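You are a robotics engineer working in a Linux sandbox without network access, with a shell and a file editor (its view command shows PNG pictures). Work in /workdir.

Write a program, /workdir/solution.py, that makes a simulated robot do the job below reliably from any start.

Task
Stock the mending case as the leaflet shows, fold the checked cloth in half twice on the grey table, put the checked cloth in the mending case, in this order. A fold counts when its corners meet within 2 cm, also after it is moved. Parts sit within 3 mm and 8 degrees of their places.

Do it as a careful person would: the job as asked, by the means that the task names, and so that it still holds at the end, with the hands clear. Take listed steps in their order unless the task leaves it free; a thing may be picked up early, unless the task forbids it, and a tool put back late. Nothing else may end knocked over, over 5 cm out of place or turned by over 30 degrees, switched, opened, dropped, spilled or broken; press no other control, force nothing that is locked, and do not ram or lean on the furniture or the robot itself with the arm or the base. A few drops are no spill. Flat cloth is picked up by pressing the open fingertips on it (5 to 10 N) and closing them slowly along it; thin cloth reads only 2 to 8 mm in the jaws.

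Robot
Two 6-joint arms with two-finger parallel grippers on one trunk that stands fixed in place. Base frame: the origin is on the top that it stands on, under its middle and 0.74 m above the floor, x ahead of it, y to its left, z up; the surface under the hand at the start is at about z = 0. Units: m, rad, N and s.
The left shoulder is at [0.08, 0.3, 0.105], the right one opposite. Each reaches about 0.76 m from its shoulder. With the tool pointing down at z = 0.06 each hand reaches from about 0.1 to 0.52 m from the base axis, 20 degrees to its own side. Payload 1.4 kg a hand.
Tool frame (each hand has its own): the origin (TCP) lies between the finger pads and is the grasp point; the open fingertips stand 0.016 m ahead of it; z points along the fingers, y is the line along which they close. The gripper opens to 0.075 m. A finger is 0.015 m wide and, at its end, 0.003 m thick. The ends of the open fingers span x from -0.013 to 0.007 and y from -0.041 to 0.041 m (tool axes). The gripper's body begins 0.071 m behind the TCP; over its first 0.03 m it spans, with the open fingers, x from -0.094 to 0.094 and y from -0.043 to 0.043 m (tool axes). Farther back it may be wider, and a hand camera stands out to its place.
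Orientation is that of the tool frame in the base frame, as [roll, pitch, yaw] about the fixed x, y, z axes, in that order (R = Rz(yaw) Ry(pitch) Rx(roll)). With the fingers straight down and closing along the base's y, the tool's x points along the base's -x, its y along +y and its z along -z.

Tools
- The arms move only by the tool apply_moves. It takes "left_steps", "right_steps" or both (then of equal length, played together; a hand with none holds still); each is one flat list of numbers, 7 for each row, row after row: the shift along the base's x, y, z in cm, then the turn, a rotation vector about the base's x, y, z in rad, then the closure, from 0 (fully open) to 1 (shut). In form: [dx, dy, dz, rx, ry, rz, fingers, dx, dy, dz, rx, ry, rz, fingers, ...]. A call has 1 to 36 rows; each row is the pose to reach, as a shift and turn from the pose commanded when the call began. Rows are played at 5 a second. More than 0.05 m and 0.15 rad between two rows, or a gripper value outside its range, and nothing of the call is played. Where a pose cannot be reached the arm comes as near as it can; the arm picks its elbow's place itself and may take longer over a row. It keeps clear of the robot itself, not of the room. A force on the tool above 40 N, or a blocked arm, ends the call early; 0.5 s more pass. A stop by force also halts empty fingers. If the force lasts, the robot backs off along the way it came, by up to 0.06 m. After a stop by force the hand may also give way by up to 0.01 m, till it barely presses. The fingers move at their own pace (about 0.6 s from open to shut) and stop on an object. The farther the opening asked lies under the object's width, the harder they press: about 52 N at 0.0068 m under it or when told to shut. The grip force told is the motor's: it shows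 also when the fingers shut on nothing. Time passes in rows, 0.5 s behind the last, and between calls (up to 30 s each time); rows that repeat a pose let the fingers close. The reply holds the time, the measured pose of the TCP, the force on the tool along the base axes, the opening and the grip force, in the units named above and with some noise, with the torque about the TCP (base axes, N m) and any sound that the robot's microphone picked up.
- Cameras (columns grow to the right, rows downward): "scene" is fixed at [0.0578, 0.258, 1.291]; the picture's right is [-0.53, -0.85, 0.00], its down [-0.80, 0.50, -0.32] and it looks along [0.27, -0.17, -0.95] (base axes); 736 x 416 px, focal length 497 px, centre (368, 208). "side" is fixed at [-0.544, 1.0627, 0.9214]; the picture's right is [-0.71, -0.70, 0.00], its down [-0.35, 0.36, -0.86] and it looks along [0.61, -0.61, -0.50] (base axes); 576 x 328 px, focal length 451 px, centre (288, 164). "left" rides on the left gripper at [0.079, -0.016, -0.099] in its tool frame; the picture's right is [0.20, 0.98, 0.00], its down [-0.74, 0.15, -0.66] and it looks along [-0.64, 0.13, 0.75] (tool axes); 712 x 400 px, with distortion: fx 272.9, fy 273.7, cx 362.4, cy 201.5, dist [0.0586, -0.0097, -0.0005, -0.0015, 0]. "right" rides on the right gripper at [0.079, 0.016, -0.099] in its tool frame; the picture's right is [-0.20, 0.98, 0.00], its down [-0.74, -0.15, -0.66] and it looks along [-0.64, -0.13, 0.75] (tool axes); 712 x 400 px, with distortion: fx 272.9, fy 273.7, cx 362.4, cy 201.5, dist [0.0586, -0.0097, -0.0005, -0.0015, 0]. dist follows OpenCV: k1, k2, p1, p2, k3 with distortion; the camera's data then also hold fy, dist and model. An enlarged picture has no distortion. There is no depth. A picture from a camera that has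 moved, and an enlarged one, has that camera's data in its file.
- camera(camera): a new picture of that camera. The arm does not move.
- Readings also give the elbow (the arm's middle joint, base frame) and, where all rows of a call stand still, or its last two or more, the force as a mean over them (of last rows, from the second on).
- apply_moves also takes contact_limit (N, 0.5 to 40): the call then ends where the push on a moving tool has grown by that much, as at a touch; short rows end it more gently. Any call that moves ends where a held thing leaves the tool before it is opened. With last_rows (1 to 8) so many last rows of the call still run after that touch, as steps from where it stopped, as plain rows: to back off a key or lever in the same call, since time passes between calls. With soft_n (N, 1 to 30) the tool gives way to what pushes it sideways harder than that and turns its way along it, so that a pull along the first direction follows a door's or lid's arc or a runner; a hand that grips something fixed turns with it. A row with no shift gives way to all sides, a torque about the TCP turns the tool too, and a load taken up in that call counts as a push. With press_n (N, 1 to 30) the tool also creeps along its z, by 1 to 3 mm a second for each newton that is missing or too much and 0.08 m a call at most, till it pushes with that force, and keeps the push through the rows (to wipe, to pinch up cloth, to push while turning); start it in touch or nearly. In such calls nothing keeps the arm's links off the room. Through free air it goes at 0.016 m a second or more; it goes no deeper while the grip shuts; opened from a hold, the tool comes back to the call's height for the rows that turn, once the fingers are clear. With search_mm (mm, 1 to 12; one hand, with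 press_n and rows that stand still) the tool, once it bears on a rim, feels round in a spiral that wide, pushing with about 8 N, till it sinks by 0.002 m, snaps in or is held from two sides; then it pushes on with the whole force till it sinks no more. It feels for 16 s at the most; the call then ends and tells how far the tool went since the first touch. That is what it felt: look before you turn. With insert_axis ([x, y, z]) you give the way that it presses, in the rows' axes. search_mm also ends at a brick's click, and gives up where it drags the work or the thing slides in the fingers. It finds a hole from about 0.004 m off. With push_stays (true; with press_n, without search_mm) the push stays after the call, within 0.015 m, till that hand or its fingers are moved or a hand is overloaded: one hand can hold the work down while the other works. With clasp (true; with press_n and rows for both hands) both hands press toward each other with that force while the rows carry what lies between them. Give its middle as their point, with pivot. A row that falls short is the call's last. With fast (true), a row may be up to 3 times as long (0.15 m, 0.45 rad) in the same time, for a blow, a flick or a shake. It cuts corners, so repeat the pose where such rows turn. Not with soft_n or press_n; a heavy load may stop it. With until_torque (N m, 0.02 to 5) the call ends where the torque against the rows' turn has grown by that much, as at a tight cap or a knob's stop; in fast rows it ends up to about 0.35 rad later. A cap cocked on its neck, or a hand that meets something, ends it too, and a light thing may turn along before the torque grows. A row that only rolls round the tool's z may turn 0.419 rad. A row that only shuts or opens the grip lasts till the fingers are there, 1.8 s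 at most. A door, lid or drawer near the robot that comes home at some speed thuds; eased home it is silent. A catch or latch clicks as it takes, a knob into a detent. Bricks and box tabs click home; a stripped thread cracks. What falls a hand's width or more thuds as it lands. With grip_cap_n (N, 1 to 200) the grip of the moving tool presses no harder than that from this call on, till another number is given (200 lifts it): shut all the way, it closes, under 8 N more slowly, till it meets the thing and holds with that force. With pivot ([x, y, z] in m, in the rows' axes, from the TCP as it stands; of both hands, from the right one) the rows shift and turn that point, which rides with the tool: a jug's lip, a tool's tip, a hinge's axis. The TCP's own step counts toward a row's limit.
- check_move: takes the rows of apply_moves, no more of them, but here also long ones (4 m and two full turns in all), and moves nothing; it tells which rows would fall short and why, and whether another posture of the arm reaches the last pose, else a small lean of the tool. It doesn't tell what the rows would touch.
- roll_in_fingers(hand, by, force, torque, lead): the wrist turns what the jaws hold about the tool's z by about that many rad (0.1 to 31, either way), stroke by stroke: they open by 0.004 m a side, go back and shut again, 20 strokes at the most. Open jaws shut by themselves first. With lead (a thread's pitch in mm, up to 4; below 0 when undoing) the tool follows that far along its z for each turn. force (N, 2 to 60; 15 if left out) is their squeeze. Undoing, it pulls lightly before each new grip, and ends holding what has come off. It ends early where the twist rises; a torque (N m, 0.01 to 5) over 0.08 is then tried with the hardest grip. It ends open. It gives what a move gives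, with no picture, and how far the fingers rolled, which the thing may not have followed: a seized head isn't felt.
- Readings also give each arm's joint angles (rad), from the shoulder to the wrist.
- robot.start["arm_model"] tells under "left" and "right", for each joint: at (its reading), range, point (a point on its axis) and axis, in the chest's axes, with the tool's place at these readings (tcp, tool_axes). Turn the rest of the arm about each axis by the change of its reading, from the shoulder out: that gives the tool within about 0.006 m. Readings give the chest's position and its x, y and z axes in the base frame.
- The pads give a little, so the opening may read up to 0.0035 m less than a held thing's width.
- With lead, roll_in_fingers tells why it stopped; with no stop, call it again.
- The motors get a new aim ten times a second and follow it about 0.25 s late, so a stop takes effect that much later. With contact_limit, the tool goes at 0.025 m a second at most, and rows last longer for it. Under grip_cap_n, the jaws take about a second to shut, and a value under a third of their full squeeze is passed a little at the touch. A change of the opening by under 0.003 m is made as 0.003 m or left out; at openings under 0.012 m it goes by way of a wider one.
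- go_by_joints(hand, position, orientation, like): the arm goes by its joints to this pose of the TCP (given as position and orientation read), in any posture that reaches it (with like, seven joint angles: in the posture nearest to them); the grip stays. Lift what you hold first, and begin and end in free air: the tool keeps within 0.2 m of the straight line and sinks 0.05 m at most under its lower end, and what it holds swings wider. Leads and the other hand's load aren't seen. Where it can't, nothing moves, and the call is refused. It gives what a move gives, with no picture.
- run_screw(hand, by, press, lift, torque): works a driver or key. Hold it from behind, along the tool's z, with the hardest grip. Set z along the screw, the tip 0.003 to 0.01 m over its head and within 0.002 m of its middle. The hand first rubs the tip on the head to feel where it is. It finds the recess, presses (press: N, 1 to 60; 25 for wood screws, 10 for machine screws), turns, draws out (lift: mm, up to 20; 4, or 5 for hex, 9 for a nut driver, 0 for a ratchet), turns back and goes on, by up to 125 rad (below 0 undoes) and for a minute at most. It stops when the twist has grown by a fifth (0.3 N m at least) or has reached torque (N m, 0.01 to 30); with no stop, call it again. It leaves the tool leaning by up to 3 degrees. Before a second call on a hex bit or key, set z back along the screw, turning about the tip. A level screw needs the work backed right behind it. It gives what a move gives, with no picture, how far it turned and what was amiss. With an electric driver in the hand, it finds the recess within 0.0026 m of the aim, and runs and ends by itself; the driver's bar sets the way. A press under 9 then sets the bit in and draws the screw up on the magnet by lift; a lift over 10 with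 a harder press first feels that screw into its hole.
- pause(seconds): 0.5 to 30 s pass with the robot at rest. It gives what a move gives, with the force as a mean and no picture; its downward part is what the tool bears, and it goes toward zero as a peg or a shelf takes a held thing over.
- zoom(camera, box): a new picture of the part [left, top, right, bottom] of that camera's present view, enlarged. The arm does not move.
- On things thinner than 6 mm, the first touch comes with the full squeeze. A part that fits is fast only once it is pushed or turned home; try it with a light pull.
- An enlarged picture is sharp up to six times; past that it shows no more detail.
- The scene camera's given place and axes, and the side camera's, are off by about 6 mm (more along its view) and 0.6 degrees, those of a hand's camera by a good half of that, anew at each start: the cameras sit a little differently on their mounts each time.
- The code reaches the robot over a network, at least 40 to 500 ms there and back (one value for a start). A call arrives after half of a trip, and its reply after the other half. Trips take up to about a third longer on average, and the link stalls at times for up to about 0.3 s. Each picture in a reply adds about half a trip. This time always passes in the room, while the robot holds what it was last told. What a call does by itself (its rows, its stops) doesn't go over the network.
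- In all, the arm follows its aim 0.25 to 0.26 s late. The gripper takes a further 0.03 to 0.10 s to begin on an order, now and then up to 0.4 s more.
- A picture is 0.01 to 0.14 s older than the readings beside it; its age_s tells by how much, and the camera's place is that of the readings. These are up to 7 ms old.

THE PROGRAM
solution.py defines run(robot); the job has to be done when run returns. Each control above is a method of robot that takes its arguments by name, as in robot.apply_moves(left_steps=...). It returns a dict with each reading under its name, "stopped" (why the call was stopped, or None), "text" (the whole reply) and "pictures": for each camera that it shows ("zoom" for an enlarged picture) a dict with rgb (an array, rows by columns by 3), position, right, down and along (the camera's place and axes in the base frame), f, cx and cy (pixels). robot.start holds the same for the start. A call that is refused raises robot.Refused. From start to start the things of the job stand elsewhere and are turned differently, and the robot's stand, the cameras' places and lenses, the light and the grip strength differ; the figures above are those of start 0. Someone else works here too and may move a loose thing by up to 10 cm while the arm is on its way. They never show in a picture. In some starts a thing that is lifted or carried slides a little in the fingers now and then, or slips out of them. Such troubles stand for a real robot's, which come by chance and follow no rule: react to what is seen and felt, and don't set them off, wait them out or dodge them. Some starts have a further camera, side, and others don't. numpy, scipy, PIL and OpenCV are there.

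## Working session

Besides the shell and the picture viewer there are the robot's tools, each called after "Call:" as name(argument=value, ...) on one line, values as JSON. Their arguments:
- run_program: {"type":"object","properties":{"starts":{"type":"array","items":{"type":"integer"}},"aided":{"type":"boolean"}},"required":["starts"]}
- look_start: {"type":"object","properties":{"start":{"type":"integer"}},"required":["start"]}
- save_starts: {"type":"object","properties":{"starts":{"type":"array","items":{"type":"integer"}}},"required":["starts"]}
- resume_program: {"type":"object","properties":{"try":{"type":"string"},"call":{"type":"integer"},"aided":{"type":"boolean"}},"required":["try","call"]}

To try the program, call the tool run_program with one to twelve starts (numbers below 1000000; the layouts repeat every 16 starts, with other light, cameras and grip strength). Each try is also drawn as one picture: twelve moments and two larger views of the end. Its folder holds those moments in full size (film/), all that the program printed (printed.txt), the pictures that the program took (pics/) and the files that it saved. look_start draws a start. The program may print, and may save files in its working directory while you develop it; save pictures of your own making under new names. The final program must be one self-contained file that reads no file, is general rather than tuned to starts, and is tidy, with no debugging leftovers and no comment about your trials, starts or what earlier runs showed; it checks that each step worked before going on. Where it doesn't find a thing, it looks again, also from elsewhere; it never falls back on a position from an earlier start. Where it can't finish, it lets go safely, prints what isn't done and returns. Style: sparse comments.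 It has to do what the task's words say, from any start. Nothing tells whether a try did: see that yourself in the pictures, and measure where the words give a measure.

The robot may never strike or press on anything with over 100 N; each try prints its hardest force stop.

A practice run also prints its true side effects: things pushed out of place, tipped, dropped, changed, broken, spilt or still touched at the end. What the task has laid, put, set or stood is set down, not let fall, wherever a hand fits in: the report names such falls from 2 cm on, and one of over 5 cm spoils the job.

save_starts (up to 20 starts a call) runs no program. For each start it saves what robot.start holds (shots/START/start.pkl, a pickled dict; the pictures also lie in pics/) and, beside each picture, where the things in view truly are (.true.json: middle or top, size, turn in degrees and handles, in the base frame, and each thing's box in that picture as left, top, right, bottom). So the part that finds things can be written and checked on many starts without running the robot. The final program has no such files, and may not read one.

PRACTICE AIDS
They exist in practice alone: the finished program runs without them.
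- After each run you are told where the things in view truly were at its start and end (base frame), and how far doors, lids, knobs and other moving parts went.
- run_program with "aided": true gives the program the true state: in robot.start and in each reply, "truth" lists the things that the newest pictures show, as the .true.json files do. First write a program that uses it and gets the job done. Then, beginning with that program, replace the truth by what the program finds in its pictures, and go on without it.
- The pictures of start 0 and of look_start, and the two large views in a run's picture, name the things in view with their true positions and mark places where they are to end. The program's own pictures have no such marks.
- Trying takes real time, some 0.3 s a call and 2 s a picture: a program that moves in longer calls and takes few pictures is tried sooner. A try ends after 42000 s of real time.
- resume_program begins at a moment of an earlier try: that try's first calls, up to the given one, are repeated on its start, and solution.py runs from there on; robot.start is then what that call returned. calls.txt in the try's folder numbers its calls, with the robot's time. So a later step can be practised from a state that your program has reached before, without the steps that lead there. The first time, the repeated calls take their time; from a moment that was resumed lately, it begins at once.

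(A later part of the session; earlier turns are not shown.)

Call:
run_program(starts=[322,326,417,451,468,482,486,409,411,430,462,408], aided=true)

```text
start 322: the program ran to its end; ended at 1018 s after 552 calls; force stops 0; side effects: none; picture: runs/175_start322/film.png
truly, at the start (base frame, m): cotton spool middle [0.306, -0.59, 0.017], turned 42.0 degrees; cotton spool middle [0.118, -0.582, 0.017], turned -128.0 degrees; cotton spool middle [0.396, -0.587, 0.017], turned -150.0 degrees; cotton spool middle [-0.015, -0.398, 0.017], turned 23.0 degrees; cotton spool middle [0.114, -0.524, 0.017], turned 66.0 degrees; pin pot middle [0.403, -0.642, 0.013], turned 72.0 degrees; thimble middle [0.24, -0.616, 0.011], turned 137.0 degrees; needle tube middle [0.537, -0.478, 0.031], turned -17.0 degrees; tape measure middle [0.127, -0.659, 0.008], turned 171.0 degrees; checked cloth middle [0.277, -0.04, 0.001], its own corners [[0.059, 0.07, 0.002], [0.166, -0.246, 0.001], [0.483, -0.146, 0.001], [0.377, 0.17, 0.001]], 100% lying open; grey table top [0.298, -0.17, 0.0], turned -90.0 degrees; mending case top [0.391, -0.392, 0.005], turned -90.0 degrees; mending case middle [0.348, -0.392, 0.017], turned -90.0 degrees; mending kit leaflet middle [0.613, -0.023, 0.143], turned -88.0 degrees
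truly, at the end (base frame, m): cotton spool middle [0.211, -0.302, 0.028], turned 170.0 degrees; cotton spool middle [0.211, -0.347, 0.028], turned 18.0 degrees; cotton spool middle [0.211, -0.392, 0.028], turned -155.0 degrees; cotton spool middle [0.212, -0.437, 0.028], turned -145.0 degrees; cotton spool middle [0.211, -0.482, 0.028], turned 125.0 degrees; pin pot middle [0.253, -0.409, 0.018], turned 105.0 degrees; thimble middle [0.253, -0.302, 0.022], turned -113.0 degrees; needle tube middle [0.253, -0.35, 0.036], turned -27.0 degrees; tape measure middle [0.252, -0.476, 0.013], turned 77.0 degrees; checked cloth middle [0.277, -0.04, 0.001], its own corners [[0.059, 0.07, 0.002], [0.166, -0.246, 0.001], [0.483, -0.146, 0.001], [0.377, 0.17, 0.001]], 100% lying open; grey table top [0.298, -0.17, 0.0], turned -90.0 degrees; mending case top [0.391, -0.392, 0.005], turned -90.0 degrees; mending case middle [0.348, -0.392, 0.017], turned -90.0 degrees
Not done: fold the cloth twice, put the cloth in the case (the cloth does not lie flat and square)

start 326: the program ran to its end; ended at 988 s after 696 calls; force stops 0; side effects: none; picture: runs/175_start326/film.png
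truly, at the start (base frame, m): cotton spool middle [0.381, -0.362, 0.017], turned -148.0 degrees; cotton spool middle [0.199, -0.219, 0.017], turned 176.0 degrees; cotton spool middle [0.358, -0.48, 0.017], turned -150.0 degrees; cotton spool middle [0.137, -0.377, 0.017], turned 28.0 degrees; cotton spool middle [0.444, -0.449, 0.017], turned 179.0 degrees; pin pot middle [0.237, -0.303, 0.013], turned 19.0 degrees; thimble middle [0.129, -0.243, 0.011], turned -41.0 degrees; needle tube middle [0.496, -0.3, 0.031], turned -67.0 degrees; tape measure middle [0.555, -0.318, 0.008], turned -37.0 degrees; checked cloth middle [0.4, 0.235, 0.001], its own corners [[0.222, 0.401, 0.002], [0.237, 0.067, 0.001], [0.569, 0.076, 0.001], [0.554, 0.409, 0.001]], 100% lying open; grey table top [0.348, 0.08, 0.0], turned -90.0 degrees; mending case top [0.441, -0.142, 0.005], turned -90.0 degrees; mending case middle [0.398, -0.142, 0.017], turned -90.0 degrees; mending kit leaflet middle [0.666, 0.253, 0.143], turned -89.0 degrees
truly, at the end (base frame, m): cotton spool middle [0.261, -0.052, 0.028], turned -56.0 degrees; cotton spool middle [0.261, -0.097, 0.028], turned -120.0 degrees; cotton spool middle [0.261, -0.141, 0.028], turned -177.0 degrees; cotton spool middle [0.262, -0.187, 0.028], turned 36.0 degrees; cotton spool middle [0.261, -0.232, 0.028], turned -141.0 degrees; pin pot middle [0.301, -0.158, 0.018], turned 52.0 degrees; thimble middle [0.304, -0.052, 0.022], turned 100.0 degrees; needle tube middle [0.303, -0.1, 0.036], turned -27.0 degrees; tape measure middle [0.302, -0.226, 0.013], turned -46.0 degrees; checked cloth middle [0.464, -0.148, 0.01], its own corners [[0.393, -0.069, 0.016], [0.385, -0.069, 0.006], [0.391, -0.061, 0.006], [0.393,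 -0.063, 0.013]], 28% lying open; grey table top [0.348, 0.08, 0.0], turned -90.0 degrees; mending case top [0.441, -0.142, 0.005], turned -90.0 degrees; mending case middle [0.398, -0.142, 0.017], turned -90.0 degrees; mending kit leaflet middle [0.666, 0.253, 0.143], turned -89.0 degrees
Done.

start 417: the program ran to its end; ended at 945 s after 692 calls; force stops 0; side effects: none; picture: runs/175_start417/film.png
truly, at the start (base frame, m): cotton spool middle [0.13, -0.549, 0.017], turned 121.0 degrees; cotton spool middle [0.202, -0.575, 0.017], turned -163.0 degrees; cotton spool middle [0.37, -0.457, 0.017], turned -91.0 degrees; cotton spool middle [0.022, -0.419, 0.017], turned 75.0 degrees; cotton spool middle [0.473, -0.537, 0.017], turned 107.0 degrees; pin pot middle [0.28, -0.479, 0.013], turned 41.0 degrees; thimble middle [0.557, -0.437, 0.011], turned 62.0 degrees; needle tube middle [0.431, -0.588, 0.031], turned 64.0 degrees; tape measure middle [0.617, -0.387, 0.008], turned 70.0 degrees; checked cloth middle [0.334, 0.078, 0.001], its own corners [[0.124, 0.201, 0.002], [0.21, -0.121, 0.001], [0.533, -0.041, 0.001], [0.446, 0.281, 0.001]], 100% lying open; grey table top [0.298, -0.07, 0.0], turned -90.0 degrees; mending case top [0.391, -0.292, 0.005], turned -90.0 degrees; mending case middle [0.348, -0.292, 0.017], turned -90.0 degrees; mending kit leaflet middle [0.614, 0.014, 0.143], turned -91.0 degrees
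truly, at the end (base frame, m): cotton spool middle [0.211, -0.201, 0.028], turned -87.0 degrees; cotton spool middle [0.211, -0.247, 0.028], turned -32.0 degrees; cotton spool middle [0.211, -0.292, 0.028], turned -85.0 degrees; cotton spool middle [0.211, -0.337, 0.028], turned 171.0 degrees; cotton spool middle [0.212, -0.382, 0.028], turned 152.0 degrees; pin pot middle [0.253, -0.307, 0.018], turned 77.0 degrees; thimble middle [0.253, -0.201, 0.022], turned 89.0 degrees; needle tube middle [0.253, -0.25, 0.036], turned 110.0 degrees; tape measure middle [0.252, -0.375, 0.013], turned 102.0 degrees; checked cloth middle [0.395, -0.295, 0.012], its own corners [[0.314, -0.212, 0.013], [0.327, -0.216, 0.006], [0.33, -0.216, 0.008], [0.329, -0.202, 0.01]], 26% lying open; grey table top [0.298, -0.07, 0.0], turned -90.0 degrees; mending case top [0.391, -0.292, 0.005], turned -90.0 degrees; mending kit leaflet middle [0.614, 0.014, 0.143], turned -91.0 degrees; mending case middle [0.348, -0.292, 0.017], turned -90.0 degrees
Done.

start 451: the program ran to its end; ended at 1015 s after 690 calls; force stops 0; side effects: none; picture: runs/175_start451/film.png
truly, at the start (base frame, m): cotton spool middle [0.429, -0.584, 0.017], turned 102.0 degrees; cotton spool middle [0.557, -0.492, 0.017], turned -61.0 degrees; cotton spool middle [0.473, -0.566, 0.017], turned -85.0 degrees; cotton spool middle [-0.007, -0.446, 0.017], turned 120.0 degrees; cotton spool middle [0.31, -0.71, 0.017], turned 102.0 degrees; pin pot middle [0.603, -0.441, 0.013], turned -161.0 degrees; thimble middle [0.214, -0.69, 0.011], turned 23.0 degrees; needle tube middle [0.584, -0.56, 0.031], turned -131.0 degrees; tape measure middle [0.243, -0.606, 0.008], turned 13.0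 degrees; checked cloth middle [0.323, -0.017, 0.001], its own corners [[0.105, 0.092, 0.002], [0.213, -0.224, 0.001], [0.529, -0.122, 0.001], [0.421, 0.194, 0.001]], 100% lying open; grey table top [0.298, -0.17, 0.0], turned -90.0 degrees; mending case top [0.391, -0.392, 0.005], turned -90.0 degrees; mending kit leaflet middle [0.614, 0.011, 0.143], turned -91.0 degrees; mending case middle [0.348, -0.392, 0.017], turned -90.0 degrees
truly, at the end (base frame, m): cotton spool middle [0.211, -0.302, 0.028], turned -144.0 degrees; cotton spool middle [0.211, -0.347, 0.028], turned -121.0 degrees; cotton spool middle [0.211, -0.392, 0.028], turned -125.0 degrees; cotton spool middle [0.211, -0.437, 0.028], turned 171.0 degrees; cotton spool middle [0.211, -0.483, 0.028], turned 57.0 degrees; pin pot middle [0.253, -0.408, 0.018], turned -132.0 degrees; thimble middle [0.253, -0.301, 0.022], turned 24.0 degrees; needle tube middle [0.253, -0.35, 0.036], turned -141.0 degrees; tape measure middle [0.253, -0.477, 0.013], turned -79.0 degrees; checked cloth middle [0.396, -0.392, 0.011], its own corners [[0.319, -0.307, 0.015], [0.332, -0.305, 0.006], [0.33, -0.307, 0.007], [0.336, -0.297, 0.012]], 27% lying open; grey table top [0.298, -0.17, 0.0], turned -90.0 degrees; mending case top [0.391, -0.392, 0.005], turned -90.0 degrees; mending kit leaflet middle [0.614, 0.011, 0.143], turned -91.0 degrees; mending case middle [0.348, -0.392, 0.017], turned -90.0 degrees
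Done.

start 468: the program ran to its end; ended at 1066 s after 738 calls; force stops 0; side effects: none; picture: runs/175_start468/film.png
truly, at the start (base frame, m): cotton spool middle [0.238, -0.55, 0.017], turned -22.0 degrees; cotton spool middle [0.297, -0.564, 0.017], turned -26.0 degrees; cotton spool middle [0.179, -0.671, 0.017], turned -90.0 degrees; cotton spool middle [0.074, -0.525, 0.017], turned -172.0 degrees; cotton spool middle [0.421, -0.557, 0.017], turned 168.0 degrees; pin pot middle [0.36, -0.617, 0.013], turned -133.0 degrees; thimble middle [0.366, -0.712, 0.011], turned -142.0 degrees; needle tube middle [0.007, -0.447, 0.031], turned -57.0 degrees; tape measure middle [0.113, -0.59, 0.008], turned 7.0 degrees; checked cloth middle [0.284, -0.082, 0.001], its own corners [[0.092, 0.068, 0.002], [0.136, -0.263, 0.001], [0.466, -0.226, 0.001], [0.423, 0.105, 0.001]], 100% lying open; grey table top [0.298, -0.17, 0.0], turned -90.0 degrees; mending case top [0.391, -0.392, 0.005], turned -90.0 degrees; mending case middle [0.348, -0.392, 0.017], turned -90.0 degrees; mending kit leaflet middle [0.611, -0.083, 0.143], turned -89.0 degrees
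truly, at the end (base frame, m): cotton spool middle [0.212, -0.302, 0.028], turned 109.0 degrees; cotton spool middle [0.211, -0.347, 0.028], turned -63.0 degrees; cotton spool middle [0.211, -0.392, 0.028], turned -65.0 degrees; cotton spool middle [0.212, -0.437, 0.028], turned -110.0 degrees; cotton spool middle [0.211, -0.482, 0.028], turned -171.0 degrees; pin pot middle [0.252, -0.408, 0.018], turned -86.0 degrees; thimble middle [0.253, -0.303, 0.022], turned -112.0 degrees; needle tube middle [0.253, -0.35, 0.036], turned 56.0 degrees; tape measure middle [0.252, -0.476, 0.013], turned -70.0 degrees; checked cloth middle [0.41, -0.396, 0.012], its own corners [[0.335, -0.326, 0.018], [0.337, -0.31, 0.006], [0.341, -0.309, 0.007], [0.341, -0.308, 0.016]], 26% lying open; grey table top [0.298, -0.17, 0.0], turned -90.0 degrees; mending case top [0.391, -0.392, 0.005], turned -90.0 degrees; mending kit leaflet middle [0.611, -0.083, 0.143], turned -89.0 degrees; mending case middle [0.348, -0.392, 0.017], turned -90.0 degrees
Done.

start 482: the program ran to its end; ended at 688 s after 515 calls; force stops 0; side effects: none; picture: runs/175_start482/film.png
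truly, at the start (base frame, m): cotton spool middle [0.306, -0.59, 0.017], turned 42.0 degrees; cotton spool middle [0.118, -0.582, 0.017], turned -128.0 degrees; cotton spool middle [0.396, -0.587, 0.017], turned -150.0 degrees; cotton spool middle [-0.015, -0.398, 0.017], turned 23.0 degrees; cotton spool middle [0.114, -0.524, 0.017], turned 66.0 degrees; pin pot middle [0.403, -0.642, 0.013], turned 72.0 degrees; thimble middle [0.24, -0.616, 0.011], turned 137.0 degrees; needle tube middle [0.537, -0.478, 0.031], turned -17.0 degrees; tape measure middle [0.127, -0.659, 0.008], turned 171.0 degrees; checked cloth middle [0.277, -0.04, 0.001], its own corners [[0.059, 0.07, 0.002], [0.166, -0.246, 0.001], [0.483, -0.146, 0.001], [0.377, 0.17, 0.001]], 100% lying open; grey table top [0.298, -0.17, 0.0], turned -90.0 degrees; mending case top [0.391, -0.392, 0.005], turned -90.0 degrees; mending case middle [0.348, -0.392, 0.017], turned -90.0 degrees; mending kit leaflet middle [0.613, -0.023, 0.143], turned -88.0 degrees
truly, at the end (base frame, m): cotton spool middle [0.211, -0.301, 0.028], turned 130.0 degrees; cotton spool middle [0.211, -0.346, 0.028], turned 18.0 degrees; cotton spool middle [0.211, -0.392, 0.028], turned -155.0 degrees; cotton spool middle [0.211, -0.437, 0.028], turned 36.0 degrees; cotton spool middle [0.211, -0.482, 0.028], turned 126.0 degrees; pin pot middle [0.252, -0.407, 0.018], turned 99.0 degrees; thimble middle [0.253, -0.301, 0.022], turned 156.0 degrees; needle tube middle [0.253, -0.35, 0.036], turned -26.0 degrees; tape measure middle [0.252, -0.476, 0.013], turned 83.0 degrees; checked cloth middle [0.277, -0.04, 0.001], its own corners [[0.059, 0.07, 0.002], [0.166, -0.246, 0.001], [0.483, -0.146, 0.001], [0.377, 0.17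, 0.001]], 100% lying open; grey table top [0.298, -0.17, 0.0], turned -90.0 degrees; mending case top [0.391, -0.392, 0.005], turned -90.0 degrees; mending kit leaflet middle [0.613, -0.023, 0.143], turned -88.0 degrees
Not done: fold the cloth twice, put the cloth in the case (the cloth does not lie flat and square)

start 486: the program ran to its end; ended at 1046 s after 740 calls; force stops 0; side effects: none; picture: runs/175_start486/film.png
truly, at the start (base frame, m): cotton spool middle [0.381, -0.362, 0.017], turned -148.0 degrees; cotton spool middle [0.199, -0.219, 0.017], turned 176.0 degrees; cotton spool middle [0.358, -0.48, 0.017], turned -150.0 degrees; cotton spool middle [0.444, -0.449, 0.017], turned 179.0 degrees; pin pot middle [0.237, -0.303, 0.013], turned 19.0 degrees; thimble middle [0.129, -0.243, 0.011], turned -41.0 degrees; needle tube middle [0.496, -0.3, 0.031], turned -67.0 degrees; tape measure middle [0.555, -0.318, 0.008], turned -37.0 degrees; checked cloth middle [0.4, 0.235, 0.001], its own corners [[0.222, 0.401, 0.002], [0.237, 0.067, 0.001], [0.569, 0.076, 0.001], [0.554, 0.409, 0.001]], 100% lying open; grey table top [0.348, 0.08, 0.0], turned -90.0 degrees; mending case top [0.441, -0.142, 0.005], turned -90.0 degrees; mending case middle [0.398, -0.142, 0.017], turned -90.0 degrees; mending kit leaflet middle [0.666, 0.253, 0.143], turned -89.0 degrees
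truly, at the end (base frame, m): cotton spool middle [0.261, -0.051, 0.028], turned -57.0 degrees; cotton spool middle [0.261, -0.096, 0.028], turned -119.0 degrees; cotton spool middle [0.261, -0.142, 0.028], turned -158.0 degrees; cotton spool middle [0.261, -0.187, 0.028], turned 40.0 degrees; cotton spool middle [0.262, -0.232, 0.028], turned -140.0 degrees; pin pot middle [0.302, -0.158, 0.018], turned 51.0 degrees; thimble middle [0.303, -0.052, 0.022], turned 99.0 degrees; needle tube middle [0.303, -0.1, 0.036], turned -27.0 degrees; tape measure middle [0.302, -0.225, 0.013], turned 0.0 degrees; checked cloth middle [0.456, -0.151, 0.01], its own corners [[0.379, -0.069, 0.016], [0.385, -0.071, 0.006], [0.39, -0.064, 0.006], [0.382, -0.061, 0.014]], 27% lying open; grey table top [0.348, 0.08, 0.0], turned -90.0 degrees; mending case top [0.441, -0.142, 0.005], turned -90.0 degrees; mending case middle [0.398, -0.142, 0.017], turned -90.0 degrees; mending kit leaflet middle [0.666, 0.253, 0.143], turned -89.0 degrees
Done.

start 409: the program ran to its end; ended at 1069 s after 722 calls; force stops 0; side effects: none; picture: runs/175_start409/film.png
truly, at the start (base frame, m): cotton spool middle [0.367, -0.557, 0.017], turned -92.0 degrees; cotton spool middle [0.422, -0.606, 0.017], turned 103.0 degrees; cotton spool middle [0.454, -0.67, 0.017], turned 170.0 degrees; cotton spool middle [0.14, -0.508, 0.017], turned 2.0 degrees; cotton spool middle [0.188, -0.489, 0.017], turned 12.0 degrees; pin pot middle [0.661, -0.443, 0.013], turned 84.0 degrees; thimble middle [0.395, -0.515, 0.011], turned 91.0 degrees; needle tube middle [0.45, -0.559, 0.031], turned -173.0 degrees; tape measure middle [0.298, -0.525, 0.008], turned -175.0 degrees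; checked cloth middle [0.336, 0.042, 0.001], its own corners [[0.105, 0.118, 0.002], [0.256, -0.179, 0.001], [0.555, -0.034, 0.001], [0.404, 0.264, 0.001]], 100% lying open; grey table top [0.348, -0.12, 0.0], turned -90.0 degrees; mending case top [0.441, -0.342, 0.005], turned -90.0 degrees; mending kit leaflet middle [0.66, 0.069, 0.143], turned -92.0 degrees; mending case middle [0.398, -0.342, 0.017], turned -90.0 degrees
truly, at the end (base frame, m): cotton spool middle [0.262, -0.252, 0.028], turned -52.0 degrees; cotton spool middle [0.262, -0.297, 0.028], turned 138.0 degrees; cotton spool middle [0.262, -0.342, 0.028], turned 179.0 degrees; cotton spool middle [0.261, -0.387, 0.028], turned 153.0 degrees; cotton spool middle [0.261, -0.432, 0.028], turned 28.0 degrees; pin pot middle [0.303, -0.358, 0.018], turned 113.0 degrees; thimble middle [0.303, -0.251, 0.022], turned 61.0 degrees; needle tube middle [0.303, -0.3, 0.036], turned -140.0 degrees; tape measure middle [0.301, -0.426, 0.013], turned -142.0 degrees; checked cloth middle [0.46, -0.36, 0.01], its own corners [[0.397, -0.276, 0.015], [0.387, -0.279, 0.006], [0.383, -0.278, 0.007], [0.386, -0.274, 0.016]], 27% lying open; grey table top [0.348, -0.12, 0.0], turned -90.0 degrees; mending case top [0.441, -0.342, 0.005], turned -90.0 degrees; mending case middle [0.398, -0.342, 0.017], turned -90.0 degrees
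Done.

start 411: the program ran to its end; ended at 1023 s after 717 calls; force stops 0; side effects: none; picture: runs/175_start411/film.png
truly, at the start (base frame, m): cotton spool middle [0.531, -0.618, 0.017], turned 7.0 degrees; cotton spool middle [0.054, -0.442, 0.017], turned -139.0 degrees; cotton spool middle [0.25, -0.578, 0.017], turned -179.0 degrees; cotton spool middle [0.106, -0.578, 0.017], turned 72.0 degrees; cotton spool middle [0.043, -0.569, 0.017], turned -162.0 degrees; pin pot middle [0.345, -0.66, 0.013], turned -10.0 degrees; thimble middle [0.105, -0.484, 0.011], turned 62.0 degrees; needle tube middle [0.322, -0.599, 0.031], turned 141.0 degrees; tape measure middle [0.41, -0.603, 0.008], turned 149.0 degrees; checked cloth middle [0.322, -0.073, 0.001], its own corners [[0.147, 0.096, 0.002], [0.156, -0.238, 0.001], [0.489, -0.235, 0.001], [0.479, 0.099, 0.001]], 100% lying open; grey table top [0.298, -0.17, 0.0], turned -90.0 degrees; mending case top [0.391, -0.392, 0.005], turned -90.0 degrees; mending case middle [0.348, -0.392, 0.017], turned -90.0 degrees; mending kit leaflet middle [0.611, -0.036, 0.143], turned -88.0 degrees
truly, at the end (base frame, m): cotton spool middle [0.21, -0.302, 0.028], turned -35.0 degrees; cotton spool middle [0.211, -0.347, 0.028], turned 53.0 degrees; cotton spool middle [0.211, -0.393, 0.028], turned -172.0 degrees; cotton spool middle [0.21, -0.437, 0.028], turned 71.0 degrees; cotton spool middle [0.211, -0.482, 0.028], turned -85.0 degrees; pin pot middle [0.252, -0.409, 0.018], turned 25.0 degrees; thimble middle [0.253, -0.302, 0.022], turned 141.0 degrees; needle tube middle [0.252, -0.35, 0.036], turned 176.0 degrees; tape measure middle [0.252, -0.476, 0.013], turned -81.0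 degrees; checked cloth middle [0.397, -0.386, 0.01], its own corners [[0.321, -0.309, 0.018], [0.318, -0.31, 0.006], [0.322, -0.301, 0.006], [0.321, -0.304, 0.016]], 27% lying open; grey table top [0.298, -0.17, 0.0], turned -90.0 degrees; mending case top [0.391, -0.392, 0.005], turned -90.0 degrees; mending kit leaflet middle [0.611, -0.036, 0.143], turned -88.0 degrees; mending case middle [0.348, -0.392, 0.017], turned -90.0 degrees
Done.

start 430: the program ran to its end; ended at 1307 s after 808 calls; force stops 0; side effects: none; picture: runs/175_start430/film.png
truly, at the start (base frame, m): cotton spool middle [0.465, -0.314, 0.017], turned 29.0 degrees; cotton spool middle [0.592, -0.308, 0.017], turned -33.0 degrees; cotton spool middle [0.27, -0.454, 0.017], turned 60.0 degrees; cotton spool middle [0.146, -0.342, 0.017], turned 137.0 degrees; cotton spool middle [0.273, -0.372, 0.017], turned 65.0 degrees; pin pot middle [0.342, -0.43, 0.013], turned 57.0 degrees; thimble middle [0.162, -0.124, 0.011], turned 9.0 degrees; needle tube middle [0.473, -0.396, 0.031], turned -18.0 degrees; tape measure middle [0.331, -0.327, 0.008], turned -177.0 degrees; checked cloth middle [0.369, 0.211, 0.001], its own corners [[0.194, 0.38, 0.002], [0.203, 0.046, 0.001], [0.536, 0.049, 0.001], [0.526, 0.383, 0.001]], 100% lying open; grey table top [0.348, 0.08, 0.0], turned -90.0 degrees; mending case top [0.441, -0.142, 0.005], turned -90.0 degrees; mending case middle [0.398, -0.142, 0.017], turned -90.0 degrees; mending kit leaflet middle [0.674, 0.284, 0.143], turned -91.0 degrees
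truly, at the end (base frame, m): cotton spool middle [0.261, -0.097, 0.028], turned 31.0 degrees; cotton spool middle [0.261, -0.142, 0.028], turned 66.0 degrees; cotton spool middle [0.261, -0.187, 0.028], turned -145.0 degrees; cotton spool middle [0.261, -0.232, 0.028], turned 101.0 degrees; pin pot middle [0.302, -0.158, 0.018], turned 83.0 degrees; thimble middle [0.303, -0.052, 0.022], turned -52.0 degrees; needle tube middle [0.303, -0.1, 0.036], turned 35.0 degrees; tape measure middle [0.302, -0.226, 0.013], turned -159.0 degrees; checked cloth middle [0.431, -0.148, 0.009], its own corners [[0.361, -0.068, 0.017], [0.362, -0.047, 0.008], [0.369, -0.051, 0.008], [0.37, -0.064, 0.012]], 28% lying open; grey table top [0.348, 0.08, 0.0], turned -90.0 degrees; mending case top [0.441, -0.142, 0.005], turned -90.0 degrees; mending case middle [0.398, -0.142, 0.017], turned -90.0 degrees; mending kit leaflet middle [0.674, 0.284, 0.143], turned -91.0 degrees
Not done: the corners of the folded cloth may not meet within 2 cm

start 462: the program ran to its end; ended at 1286 s after 828 calls; force stops 0; side effects: none; picture: runs/175_start462/film.png
truly, at the start (base frame, m): cotton spool middle [0.465, -0.314, 0.017], turned 29.0 degrees; cotton spool middle [0.592, -0.308, 0.017], turned -33.0 degrees; cotton spool middle [0.27, -0.454, 0.017], turned 60.0 degrees; cotton spool middle [0.146, -0.342, 0.017], turned 137.0 degrees; cotton spool middle [0.273, -0.372, 0.017], turned 65.0 degrees; pin pot middle [0.342, -0.43, 0.013], turned 57.0 degrees; thimble middle [0.162, -0.124, 0.011], turned 9.0 degrees; needle tube middle [0.473, -0.396, 0.031], turned -18.0 degrees; tape measure middle [0.331, -0.327, 0.008], turned -177.0 degrees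; checked cloth middle [0.369, 0.211, 0.001], its own corners [[0.194, 0.38, 0.002], [0.203, 0.046, 0.001], [0.536, 0.049, 0.001], [0.526, 0.383, 0.001]], 100% lying open; grey table top [0.348, 0.08, 0.0], turned -90.0 degrees; mending case top [0.441, -0.142, 0.005], turned -90.0 degrees; mending case middle [0.398, -0.142, 0.017], turned -90.0 degrees; mending kit leaflet middle [0.674, 0.284, 0.143], turned -91.0 degrees
truly, at the end (base frame, m): cotton spool middle [0.261, -0.052, 0.028], turned 110.0 degrees; cotton spool middle [0.262, -0.097, 0.028], turned 27.0 degrees; cotton spool middle [0.262, -0.141, 0.028], turned 71.0 degrees; cotton spool middle [0.261, -0.187, 0.028], turned 109.0 degrees; cotton spool middle [0.262, -0.231, 0.028], turned 102.0 degrees; pin pot middle [0.302, -0.158, 0.018], turned 83.0 degrees; thimble middle [0.303, -0.051, 0.022], turned -51.0 degrees; needle tube middle [0.303, -0.1, 0.036], turned 35.0 degrees; tape measure middle [0.302, -0.226, 0.013], turned -159.0 degrees; checked cloth middle [0.437, -0.15, 0.01], its own corners [[0.356, -0.068, 0.022], [0.358, -0.076, 0.006], [0.365, -0.068, 0.006], [0.361, -0.068, 0.015]], 26% lying open; grey table top [0.348, 0.08, 0.0], turned -90.0 degrees; mending case top [0.441, -0.142, 0.005], turned -90.0 degrees; mending case middle [0.398, -0.142, 0.017], turned -90.0 degrees; mending kit leaflet middle [0.674, 0.284, 0.143], turned -91.0 degrees
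Done.

start 408: the program ran to its end; ended at 1403 s after 806 calls; force stops 0; side effects: none; picture: runs/175_start408/film.png
truly, at the start (base frame, m): cotton spool middle [0.224, -0.436, 0.017], turned 161.0 degrees; cotton spool middle [0.141, -0.548, 0.017], turned 29.0 degrees; cotton spool middle [0.245, -0.538, 0.017], turned 99.0 degrees; cotton spool middle [0.599, -0.375, 0.017], turned 159.0 degrees; cotton spool middle [0.349, -0.529, 0.017], turned -36.0 degrees; pin pot middle [0.399, -0.422, 0.013], turned 82.0 degrees; thimble middle [0.494, -0.403, 0.011], turned -43.0 degrees; needle tube middle [0.197, -0.478, 0.031], turned 24.0 degrees; tape measure middle [0.031, -0.447, 0.008], turned 172.0 degrees; checked cloth middle [0.335, 0.129, 0.001], its own corners [[0.145, 0.28, 0.002], [0.186, -0.051, 0.001], [0.516, -0.016, 0.001], [0.475, 0.315, 0.001]], 100% lying open; grey table top [0.298, -0.02, 0.0], turned -90.0 degrees; mending case top [0.391, -0.242, 0.005], turned -90.0 degrees; mending kit leaflet middle [0.611, 0.156, 0.143], turned -86.0 degrees; mending case middle [0.348, -0.242, 0.017], turned -90.0 degrees
truly, at the end (base frame, m): cotton spool middle [0.211, -0.152, 0.028], turned -81.0 degrees; cotton spool middle [0.211, -0.197, 0.028], turned 103.0 degrees; cotton spool middle [0.211, -0.242, 0.028], turned 118.0 degrees; cotton spool middle [0.211, -0.287, 0.028], turned 100.0 degrees; cotton spool middle [0.211, -0.332, 0.028], turned -36.0 degrees; pin pot middle [0.253, -0.258, 0.018], turned 105.0 degrees; thimble middle [0.253, -0.152, 0.022], turned -3.0 degrees; needle tube middle [0.253, -0.2, 0.036], turned 109.0 degrees; tape measure middle [0.031, -0.447, 0.008], turned 172.0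 degrees; checked cloth middle [0.404, -0.258, 0.01], its own corners [[0.318, -0.193, 0.019], [0.315, -0.192, 0.006], [0.317, -0.183, 0.006], [0.322, -0.187, 0.018]], 27% lying open; grey table top [0.298, -0.02, 0.0], turned -90.0 degrees; mending case top [0.391, -0.242, 0.005], turned -90.0 degrees; mending kit leaflet middle [0.611, 0.156, 0.143], turned -86.0 degrees
Not done: set the tape measure in its place (it was not found)
```

```bash
cd /workdir && ./lg 175_start322 | tail -22; echo; ./lg 175_start482 | tail -12; echo; ./lg 175_start408 "noted|TROUBLE|tape" | head -40; sed -n 1,135p src/7_cloth.py
```

```text
467 867s in case brown[2. -45.2 32.5][0. 0. 1.]0.88 off [2.013 -0.2089 -1.4529] drift [-0.9754 -0.3281 -0.0167]
469 871s held brown[-8.6 -0.4 30.3][0.39 -0. -0.92]0.89
470 871s in case brown[1.8 -45.3 32.6][-0. 0.01 1. ]0.89 off [1.8202 -0.2796 -1.3988] drift [-1.1294 -0.7689 -0.0517]
470 871s on rim [1.5746 -0.259 -0.3 ]
473 880s held brown[-8.6 -0.4 30.3][0.39 -0. -0.92]0.89
474 880s in case brown[-0.4 -44.7 28.8][0.01 -0. 1. ]0.89 off [-0.4 0.3 -5.2] drift [-1.1077 -0.2717 0.2151]
474 880s PECKS brown 4
476 885s held brown[-8.6 -0.4 30.2][0.39 -0. -0.92]0.90
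477 885s in case brown[0.4 -45.2 9.8][-0. 0. 1.]0.90 off [0.4 -0.2 -24.2] drift [-1.0733 -0.5923 0.0453]
483 893s SEATED brown[222.3 -438. 11. ][-0.01 0.01 1. ]0.68 [0.514 -0.1335 0.0315]
483 893s STATE stocked
496 919s cloth sheet [196. 25.] 0.34 [479. 531.] 0.53 | 59,70,2 166,-246,1 483,-146,1 377,170,1 | max 0 0.002 1.0
496 919s TROUBLE the cloth does not lie flat and square [('persist', 2487), ('fold_twice', 2382)]
510 946s cloth sheet [229. 29.] 0.64 [417. 604.] 0.50 | 59,70,2 166,-246,1 483,-146,1 377,170,1 | max 0 0.002 1.0
510 946s TROUBLE the cloth does not lie flat and square [('persist', 2487), ('fold_twice', 2382)]
526 974s cloth sheet [229. 30.] 0.65 [419. 606.] 0.53 | 59,70,2 166,-246,1 483,-146,1 377,170,1 | max 0 0.002 1.0
526 974s TROUBLE the cloth does not lie flat and square [('persist', 2487), ('fold_twice', 2382)]
537 994s cloth sheet [228. 29.] 0.65 [416. 608.] 0.53 | 59,70,2 166,-246,1 483,-146,1 377,170,1 | max 0 0.002 1.0
537 994s TROUBLE the cloth does not lie flat and square [('persist', 2487), ('fold_twice', 2382)]
550 1014s cloth sheet [196. 25.] 0.34 [478. 530.] 0.52 | 59,70,2 166,-246,1 483,-146,1 377,170,1 | max 0 0.002 1.0
550 1014s TROUBLE the cloth does not lie flat and square [('persist', 2487), ('fold_twice', 2382)]
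552 1018s END ['fold the cloth twice, put the cloth in the case (the cloth does not lie flat and square)']

468 633s STATE stocked
479 649s cloth sheet [193. 18.] 0.27 [501. 506.] 0.52 | 59,70,2 166,-246,1 483,-146,1 377,170,1 | max 0 0.002 1.0
479 649s TROUBLE the cloth does not lie flat and square [('persist', 2487), ('fold_twice', 2382)]
489 659s cloth sheet [193. 18.] 0.27 [501. 506.] 0.52 | 59,70,2 166,-246,1 483,-146,1 377,170,1 | max 0 0.002 1.0
489 659s TROUBLE the cloth does not lie flat and square [('persist', 2487), ('fold_twice', 2382)]
497 668s cloth sheet [193. 18.] 0.28 [501. 506.] 0.52 | 59,70,2 166,-246,1 483,-146,1 377,170,1 | max 0 0.002 1.0
497 668s TROUBLE the cloth does not lie flat and square [('persist', 2487), ('fold_twice', 2382)]
505 677s cloth sheet [193. 18.] 0.28 [501. 506.] 0.52 | 59,70,2 166,-246,1 483,-146,1 377,170,1 | max 0 0.002 1.0
505 677s TROUBLE the cloth does not lie flat and square [('persist', 2487), ('fold_twice', 2382)]
513 686s cloth sheet [193. 18.] 0.28 [501. 506.] 0.52 | 59,70,2 166,-246,1 483,-146,1 377,170,1 | max 0 0.002 1.0
513 686s TROUBLE the cloth does not lie flat and square [('persist', 2487), ('fold_twice', 2382)]
515 688s END ['fold the cloth twice, put the cloth in the case (the cloth does not lie flat and square)']

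89 162s noted pin pot[393.7 -419.6 0. ][0. 0. 1.]0.77
89 162s noted teal[238.8 -535.2 0. ][0. 0. 1.]0.76
89 162s noted grey[342.7 -526.2 0. ][0. 0. 1.]0.75
89 162s noted pink[217.8 -433.4 0. ][0. 0. 1.]0.72
89 162s noted needle tube[190.2 -473.7 0. ][0. 0. 1.]0.67
89 162s noted thimble[487.4 -399.7 0. ][0. 0. 1.]0.59
89 162s noted thimble[14.9 -447.4 0. ][0. 0. 1.]0.39
90 162s noted brown[593.2 -371.6 0. ][0. 0. 1.]0.82
94 172s noted orange[130. -550.3 0. ][0. 0. 1.]0.76
130 227s STATE tape
161 292s TROUBLE tape measure Trouble('it was not found') [('find', 1569)]
198 372s TROUBLE tape measure Trouble('it was not found') [('find', 1569)]
226 435s TROUBLE tape measure Trouble('it was not found') [('find', 1569)]
231 446s TROUBLE tape measure Trouble('it was not found') [('find', 1569)]
233 448s TROUBLE tape measure Trouble('it was not found') [('find', 1569)]
235 450s TROUBLE tape measure Trouble('it was not found') [('find', 1569)]
237 452s TROUBLE tape measure Trouble('it was not found') [('find', 1569)]
239 454s TROUBLE tape measure Trouble('it was not found') [('find', 1569)]
241 456s TROUBLE tape measure Trouble('it was not found') [('find', 1569)]
243 457s TROUBLE tape measure Trouble('it was not found') [('find', 1569)]
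806 1402s END ['set the tape measure in its place (it was not found)']


# -------------------------------------------------------- seeing the cloth

CLOTH, LAYER = .333, .00105


def cloth_evidence(views, points, doubt=.2):
    """Above zero where the views show blue at the points, below zero where they show none."""
    points, evidence = points + 2 * LAYER * Z, 0
    for view in views:
        pixels, weight = view.project(points), view.eye[2] / ((points - view.eye) ** 2).sum(-1)
        evidence = evidence + weight * (lookup(view.blueness, pixels) - doubt) * view.shows(pixels)
    return evidence


class Sheet:
    """The rectangle round the cloth, and the share of it that the cloth fills."""

    def __init__(self, frame, size, filled=1.):
        self.frame, self.size, self.filled = frame, np.array(size), filled
    def __repr__(self): return f'sheet {np.round(place(self.frame)[:2] * 1000)} {heading(self.frame[:3, 0]):.2f} {np.round(self.size * 1000)} {self.filled:.2f}'  #D

    def folds(self, play=.04, filled=.78):
        """How often the cloth is folded in half; None if its outline fits no such folds."""
        halved = self.size < .75 * CLOTH
        return halved.sum() if self.filled > filled and (abs(self.size - CLOTH / (1 + halved)) < play).all() else None

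    def points(self, spare=0.):
        return apply(self.frame, grid(*[np.linspace(-half, half, 12) for half in self.size / 2 + spare], [0]))

    def edges(self):
        """For each edge: a frame in its middle with x inward, and the cloth's length and width from there."""
        return [(self.frame @ pose(0 * Z, rot(i * PI / 2 * Z)) @ pose(-self.size[i % 2] / 2 * X), *np.roll(self.size, i))
                for i in range(4)]

    def corners(self):
        return [edge @ pose(-width / 2 * Y) for edge, _, width in self.edges()]

    def facing(self, direction):
        """The same rectangle with its x axis as near to the direction as can be."""
        edge, *size = max(self.edges(), key=lambda each: each[0][:3, 0] @ direction)
        return Sheet(pose(place(self.frame), edge), size, self.filled)

    def arc(self, drift, turn):
        """Closely spaced motions that drift and turn the cloth evenly; the drift turns along with the cloth."""
        middle = place(self.frame)
        shares = np.pad(np.linspace(0, 1, int((norm(drift) + .11 * abs(turn)) / .011) + 2), 2, 'edge')
        chords = (shares * np.sinc(shares * turn / 2 / PI))[:, None] * (rot(np.outer(shares * turn / 2, Z)) @ drift)
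        return pose(middle + chords, rot(np.outer(shares * turn, Z))) @ pose(-middle)

    def tows(self, drift, turn):
        """Spots by which to tow the cloth so that friction turns it as asked, each with the drift that fits it."""
        middle = place(self.frame)
        rests, spots = (self.points(spare) - middle for spare in (-.01, -.035))
        drifts = drift + grid(span(.24, .01), span(.24, .01), [0])
        drags = unit(drifts[:, None] + turn * np.cross(Z, rests))
        force, moment = drags.mean(1), np.cross(rests, drags)[..., 2:].mean(1)
        off_line = abs(force @ np.cross(Z, spots).T - moment) / (norm(force)[:, None] + 1e-6)
        misfit = norm(drifts - drift)[:, None] + 5 * off_line + .2 * abs(unit(force) @ spots.T - .04)
        return zip(misfit.min(0), middle + spots, drifts[misfit.argmin(0)])


def find_sheet(views, room, direction):
    step = .0015
    along_x, along_y = span(TABLE_HALF[0], step), span(TABLE_HALF[1], step)
    points = room.grounded(apply(room.table, grid(along_x, along_y, [0]))).reshape(len(along_x), -1, 3)
    blue = (cloth_evidence(views, points) > 0).astype(np.uint8)
    blue[blue > 0] = body_distance(points[blue > 0] + .01 * Z) > .01
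    blue = cv2.morphologyEx(blue, cv2.MORPH_OPEN, np.ones((3, 3)))
    blue = cv2.morphologyEx(blue, cv2.MORPH_CLOSE, cv2.getStructuringElement(cv2.MORPH_ELLIPSE, (31, 31)))
    _, labels, stats, _ = cv2.connectedComponentsWithStats(blue)
    areas = np.r_[0, stats[1:, cv2.CC_STAT_AREA]] * step ** 2
    if areas.max() < .004:
        return None
    middle, size, degrees = cv2.minAreaRect(points[labels == areas.argmax(), :2].astype(np.float32))
    return Sheet(planar(np.array([*middle, np.radians(degrees)])), size, areas.max() / np.prod(size)).facing(direction)


def find_corner(views, guess, along, across, reach=.03):
    """The corner near the guess from which the cloth extends along and across; None if there is none."""
    for outside, inside, step, turns in ((reach + .02, reach + .04, .002, span(.24, .06)), (.032, .06, .0008, span(.15, .025))):
        steps = np.arange(-outside, inside, step)
        fits = []
        for turn in turns:
            axes = np.array([along, across]) @ rot(turn * Z).T
            evidence = cloth_evidence(views, guess + grid(steps, steps) @ axes, .08).reshape(len(steps), -1) * step ** 2
            sums = evidence[::-1, ::-1].cumsum(0).cumsum(1)[::-1, ::-1]
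            offset = steps[[*np.unravel_index(sums.argmax(), sums.shape)]] - step / 2
            fits.append((sums.max() - evidence.clip(0).sum(), (evidence > 0).sum() * step ** 2, offset, axes))
        _, area, offset, (along, across) = max(fits, key=lambda fit: fit[0])
        if area < .0004 or offset.min() < .006 - outside:
            return None
        guess = guess + offset @ [along, across]
    return guess


# ----------------------------------------------------------------- folding

PINCH_FORCE, PEAK_FORCE, PIN_FORCE = 9, 18, 3.5
T = {}  #D


def squeeze(rig, poses, opening, shut=.001, cap=200):
    """Shut the fingers slowly while the hands take the poses given for each opening."""
    openings = np.r_[np.linspace(opening, .012, 10)[1:], np.full(8, shut)]
    for _ in range(4):
        try:
            return rig.play({arm: ([posed(max(each, .01)) for each in openings], openings)
                             for arm, posed in poses.items()}, grip_cap_n=cap)
        except Stopped as stop:
            # Cloth that gives way between the fingers is reported as a lost hold.
            if 'left the tool' not in str(stop):
                raise
            openings = openings[openings <= max(shut, *(arm.gap for arm in poses))]


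class Fold:
    """Both hands pinch up the far end of the cloth and bring it onto the other end."""

    def __init__(self, rig, sheet):
        self.rig, self.arms = rig, rig.arms
        edge, _, width = min(sheet.edges(), key=lambda each: each[0][0, 0])
        self.onward = edge[:3, 0]
        self.corners = {arm: place(edge) - width / 2 * self.inward(arm) for arm in self.arms}
        self.insets, self.splays = dict(zip(self.arms, self.INSETS)), dict(zip(self.arms, self.SPLAYS))

    def inward(self, arm):
        return np.cross(Z, self.onward) * (1 if arm is self.rig.left else -1)

    def tool(self, arm, onward, height, tilt=0., opening=0.):
        """The pose with the rear fingertip at this place from the hand's corner; a tilt points the fingers back."""
        turn = rot(tilt * np.cross(Z, self.onward))
        matrix = turn @ hand_down(heading(self.inward(arm)), self.splays[arm])
        point = self.corners[arm] + self.insets[arm] * self.inward(arm) + onward * self.onward
```

```bash
cd /workdir && cat vv.py; sed -n '/^class View/,/^def /p' src/2_vision.py | head -90; python3 vv.py 175/482:470,471,472,473,474,475,476,477,478,479 175/322:484,485,486,487,488,489,490,491,492,493,494,495,496
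```

```text
"""vv.py RUN:n,n RUN:n ... -> v/a.png"""
import sys
from devlib import *
ims=[]
for a in sys.argv[1:]:
    run,ns=a.split(':'); V=runviews(run.replace('/','_start'))
    for n in map(int,ns.split(',')):
        v=min(V,key=lambda v:abs(v['n']-n-.1)); im=cv2.resize(cv2.imread(v['file']),(560,315)); cv2.putText(im,f"{run} {v['n']} {v['camera']}",(5,18),0,.55,(0,255,255),1); ims.append(im)
while len(ims)%3: ims.append(0*ims[0])
cv2.imwrite('v/a.png',np.vstack([np.hstack(ims[i:i+3]) for i in range(0,len(ims),3)]))
class View:
    """A picture without distortion, and where it was taken from."""

    def __init__(self, rgb, focal, centre, frame, cast, screens=()):
        self.rgb, self.focal, self.centre = rgb.astype(np.float32), focal, np.array(centre)
        self.frame, self.cast, self.screens = frame, cast, screens
        self.size = np.array(rgb.shape[1::-1])
        self.soft = blur(self.rgb, .8)
        self.level = grey_of(self.rgb).mean()
        self.maps, self.hidden_below = {}, -np.inf
        hidden = np.zeros(rgb.shape[:2], np.uint8)
        for corners in screens:
            hull = cv2.convexHull(self.project(corners, np.eye(4)).round().astype(np.int32))
            cv2.fillConvexPoly(hidden, hull, 1)
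        self.free = 1 - cv2.dilate(hidden, np.ones((5, 5))).astype(np.float32)
        self.free[:3] = self.free[-3:] = self.free[:, :3] = self.free[:, -3:] = 0

    @property
    def eye(self):
        return place(self.frame)

    def project(self, points, frame=None):
        frame = self.frame if frame is None else frame
        local = (points - place(frame)) @ frame[:3, :3]
        return self.centre - .5 + self.focal * local[..., :2] / np.maximum(local[..., 2:], .005)

    def ground(self, pixels, height):
        slopes = (pixels + .5 - self.centre) / self.focal
        rays = slopes @ self.frame[:3, :2].T + self.frame[:3, 2]
        return self.eye + rays * (height - self.eye[2]) / np.minimum(rays[..., 2:], -1e-3)

    def shows(self, pixels):
        return lookup(self.free, pixels) > .5

    def scale(self, points):
        """Pixels per metre."""
        return self.focal / np.maximum((points - self.eye) @ self.frame[:3, 2], .03)

    def reduced(self, factor):
        if factor > .8:
            return self
        rgb = cv2.resize(self.rgb, None, fx=factor, fy=factor, interpolation=cv2.INTER_AREA)
        return View(rgb, self.focal * factor, self.centre * factor, self.frame, self.cast, self.screens)

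    @cached_property
    def tints(self):
        return np.moveaxis(tint(self.soft) - self.cast, 2, 0).astype(np.float32)

    @cached_property
    def blueness(self):
        red, blue = self.tints
        return np.clip((blue - red - .06) / .1, 0, 1) * (blue > .03) * (self.soft.mean(2) > .15 * self.level)

    def colour(self, name):
        if name not in self.maps:
            red, blue, red_room, blue_room, dark, bright = COLOURS[name]
            light = np.log(self.soft.mean(2) / self.level + .01)
            off = (((self.tints[0] - red) / red_room) ** 2 + ((self.tints[1] - blue) / blue_room) ** 2
                   + ((light - np.clip(light, np.log(dark), np.log(bright))) / .25) ** 2)
            self.maps[name] = (1 / (1 + off ** 3)).astype(np.float32)
        return self.maps[name]

    @cached_property
    def grain(self):
        """Direction of the colour edges as a doubled angle, fading out where they are weak."""
        light = np.log(self.soft + 15)
        dx, dy = (cv2.Sobel(light, -1, *order) / 8 for order in ((1, 0), (0, 1)))
        sums = blur(np.dstack([(dx * dx - dy * dy).sum(2), 2 * (dx * dy).sum(2), (dx * dx + dy * dy).sum(2)]), .7)
        return sums[..., :2] / (sums[..., 2:] + .03 ** 2)

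    def edges(self, points, tangents, reach, steps=None):
        """The edge nearest to each outline point: which were found, where, and their normals.

        steps holds the expected change of colour across each edge, zero where it is unknown.
        """
        pixels = self.project(points)
        along = unit(self.project(points + 1e-4 * tangents) - pixels)
        across = along[:, ::-1] * [-1, 1]
        reach = np.clip(reach * self.scale(points), 2, 24)[:, None]
        offsets = span(reach.max() + 2, .5)
        spots = pixels[:, None] + across[:, None] * offsets[:, None]
        colours = sum(lookup(self.soft, spots + along[:, None] * k) for k in (-1.5, 0, 1.5)) / 3
        slopes, offsets = colours[:, 2:] - colours[:, :-2], offsets[1:-1]
        power = norm(slopes)
        if steps is not None:
            power = np.where(norm(steps)[:, None] > 0, (slopes * unit(steps)[:, None]).sum(2), power)
        before, peak, after = power[:, :-2], power[:, 1:-1], power[:, 2:]
        offsets = offsets[1:-1]
        merit = (np.minimum(peak, .12 * self.level) * (peak >= before) * (peak >= after)
                 * np.maximum(1 - .75 * (offsets / reach) ** 2, 0))
```

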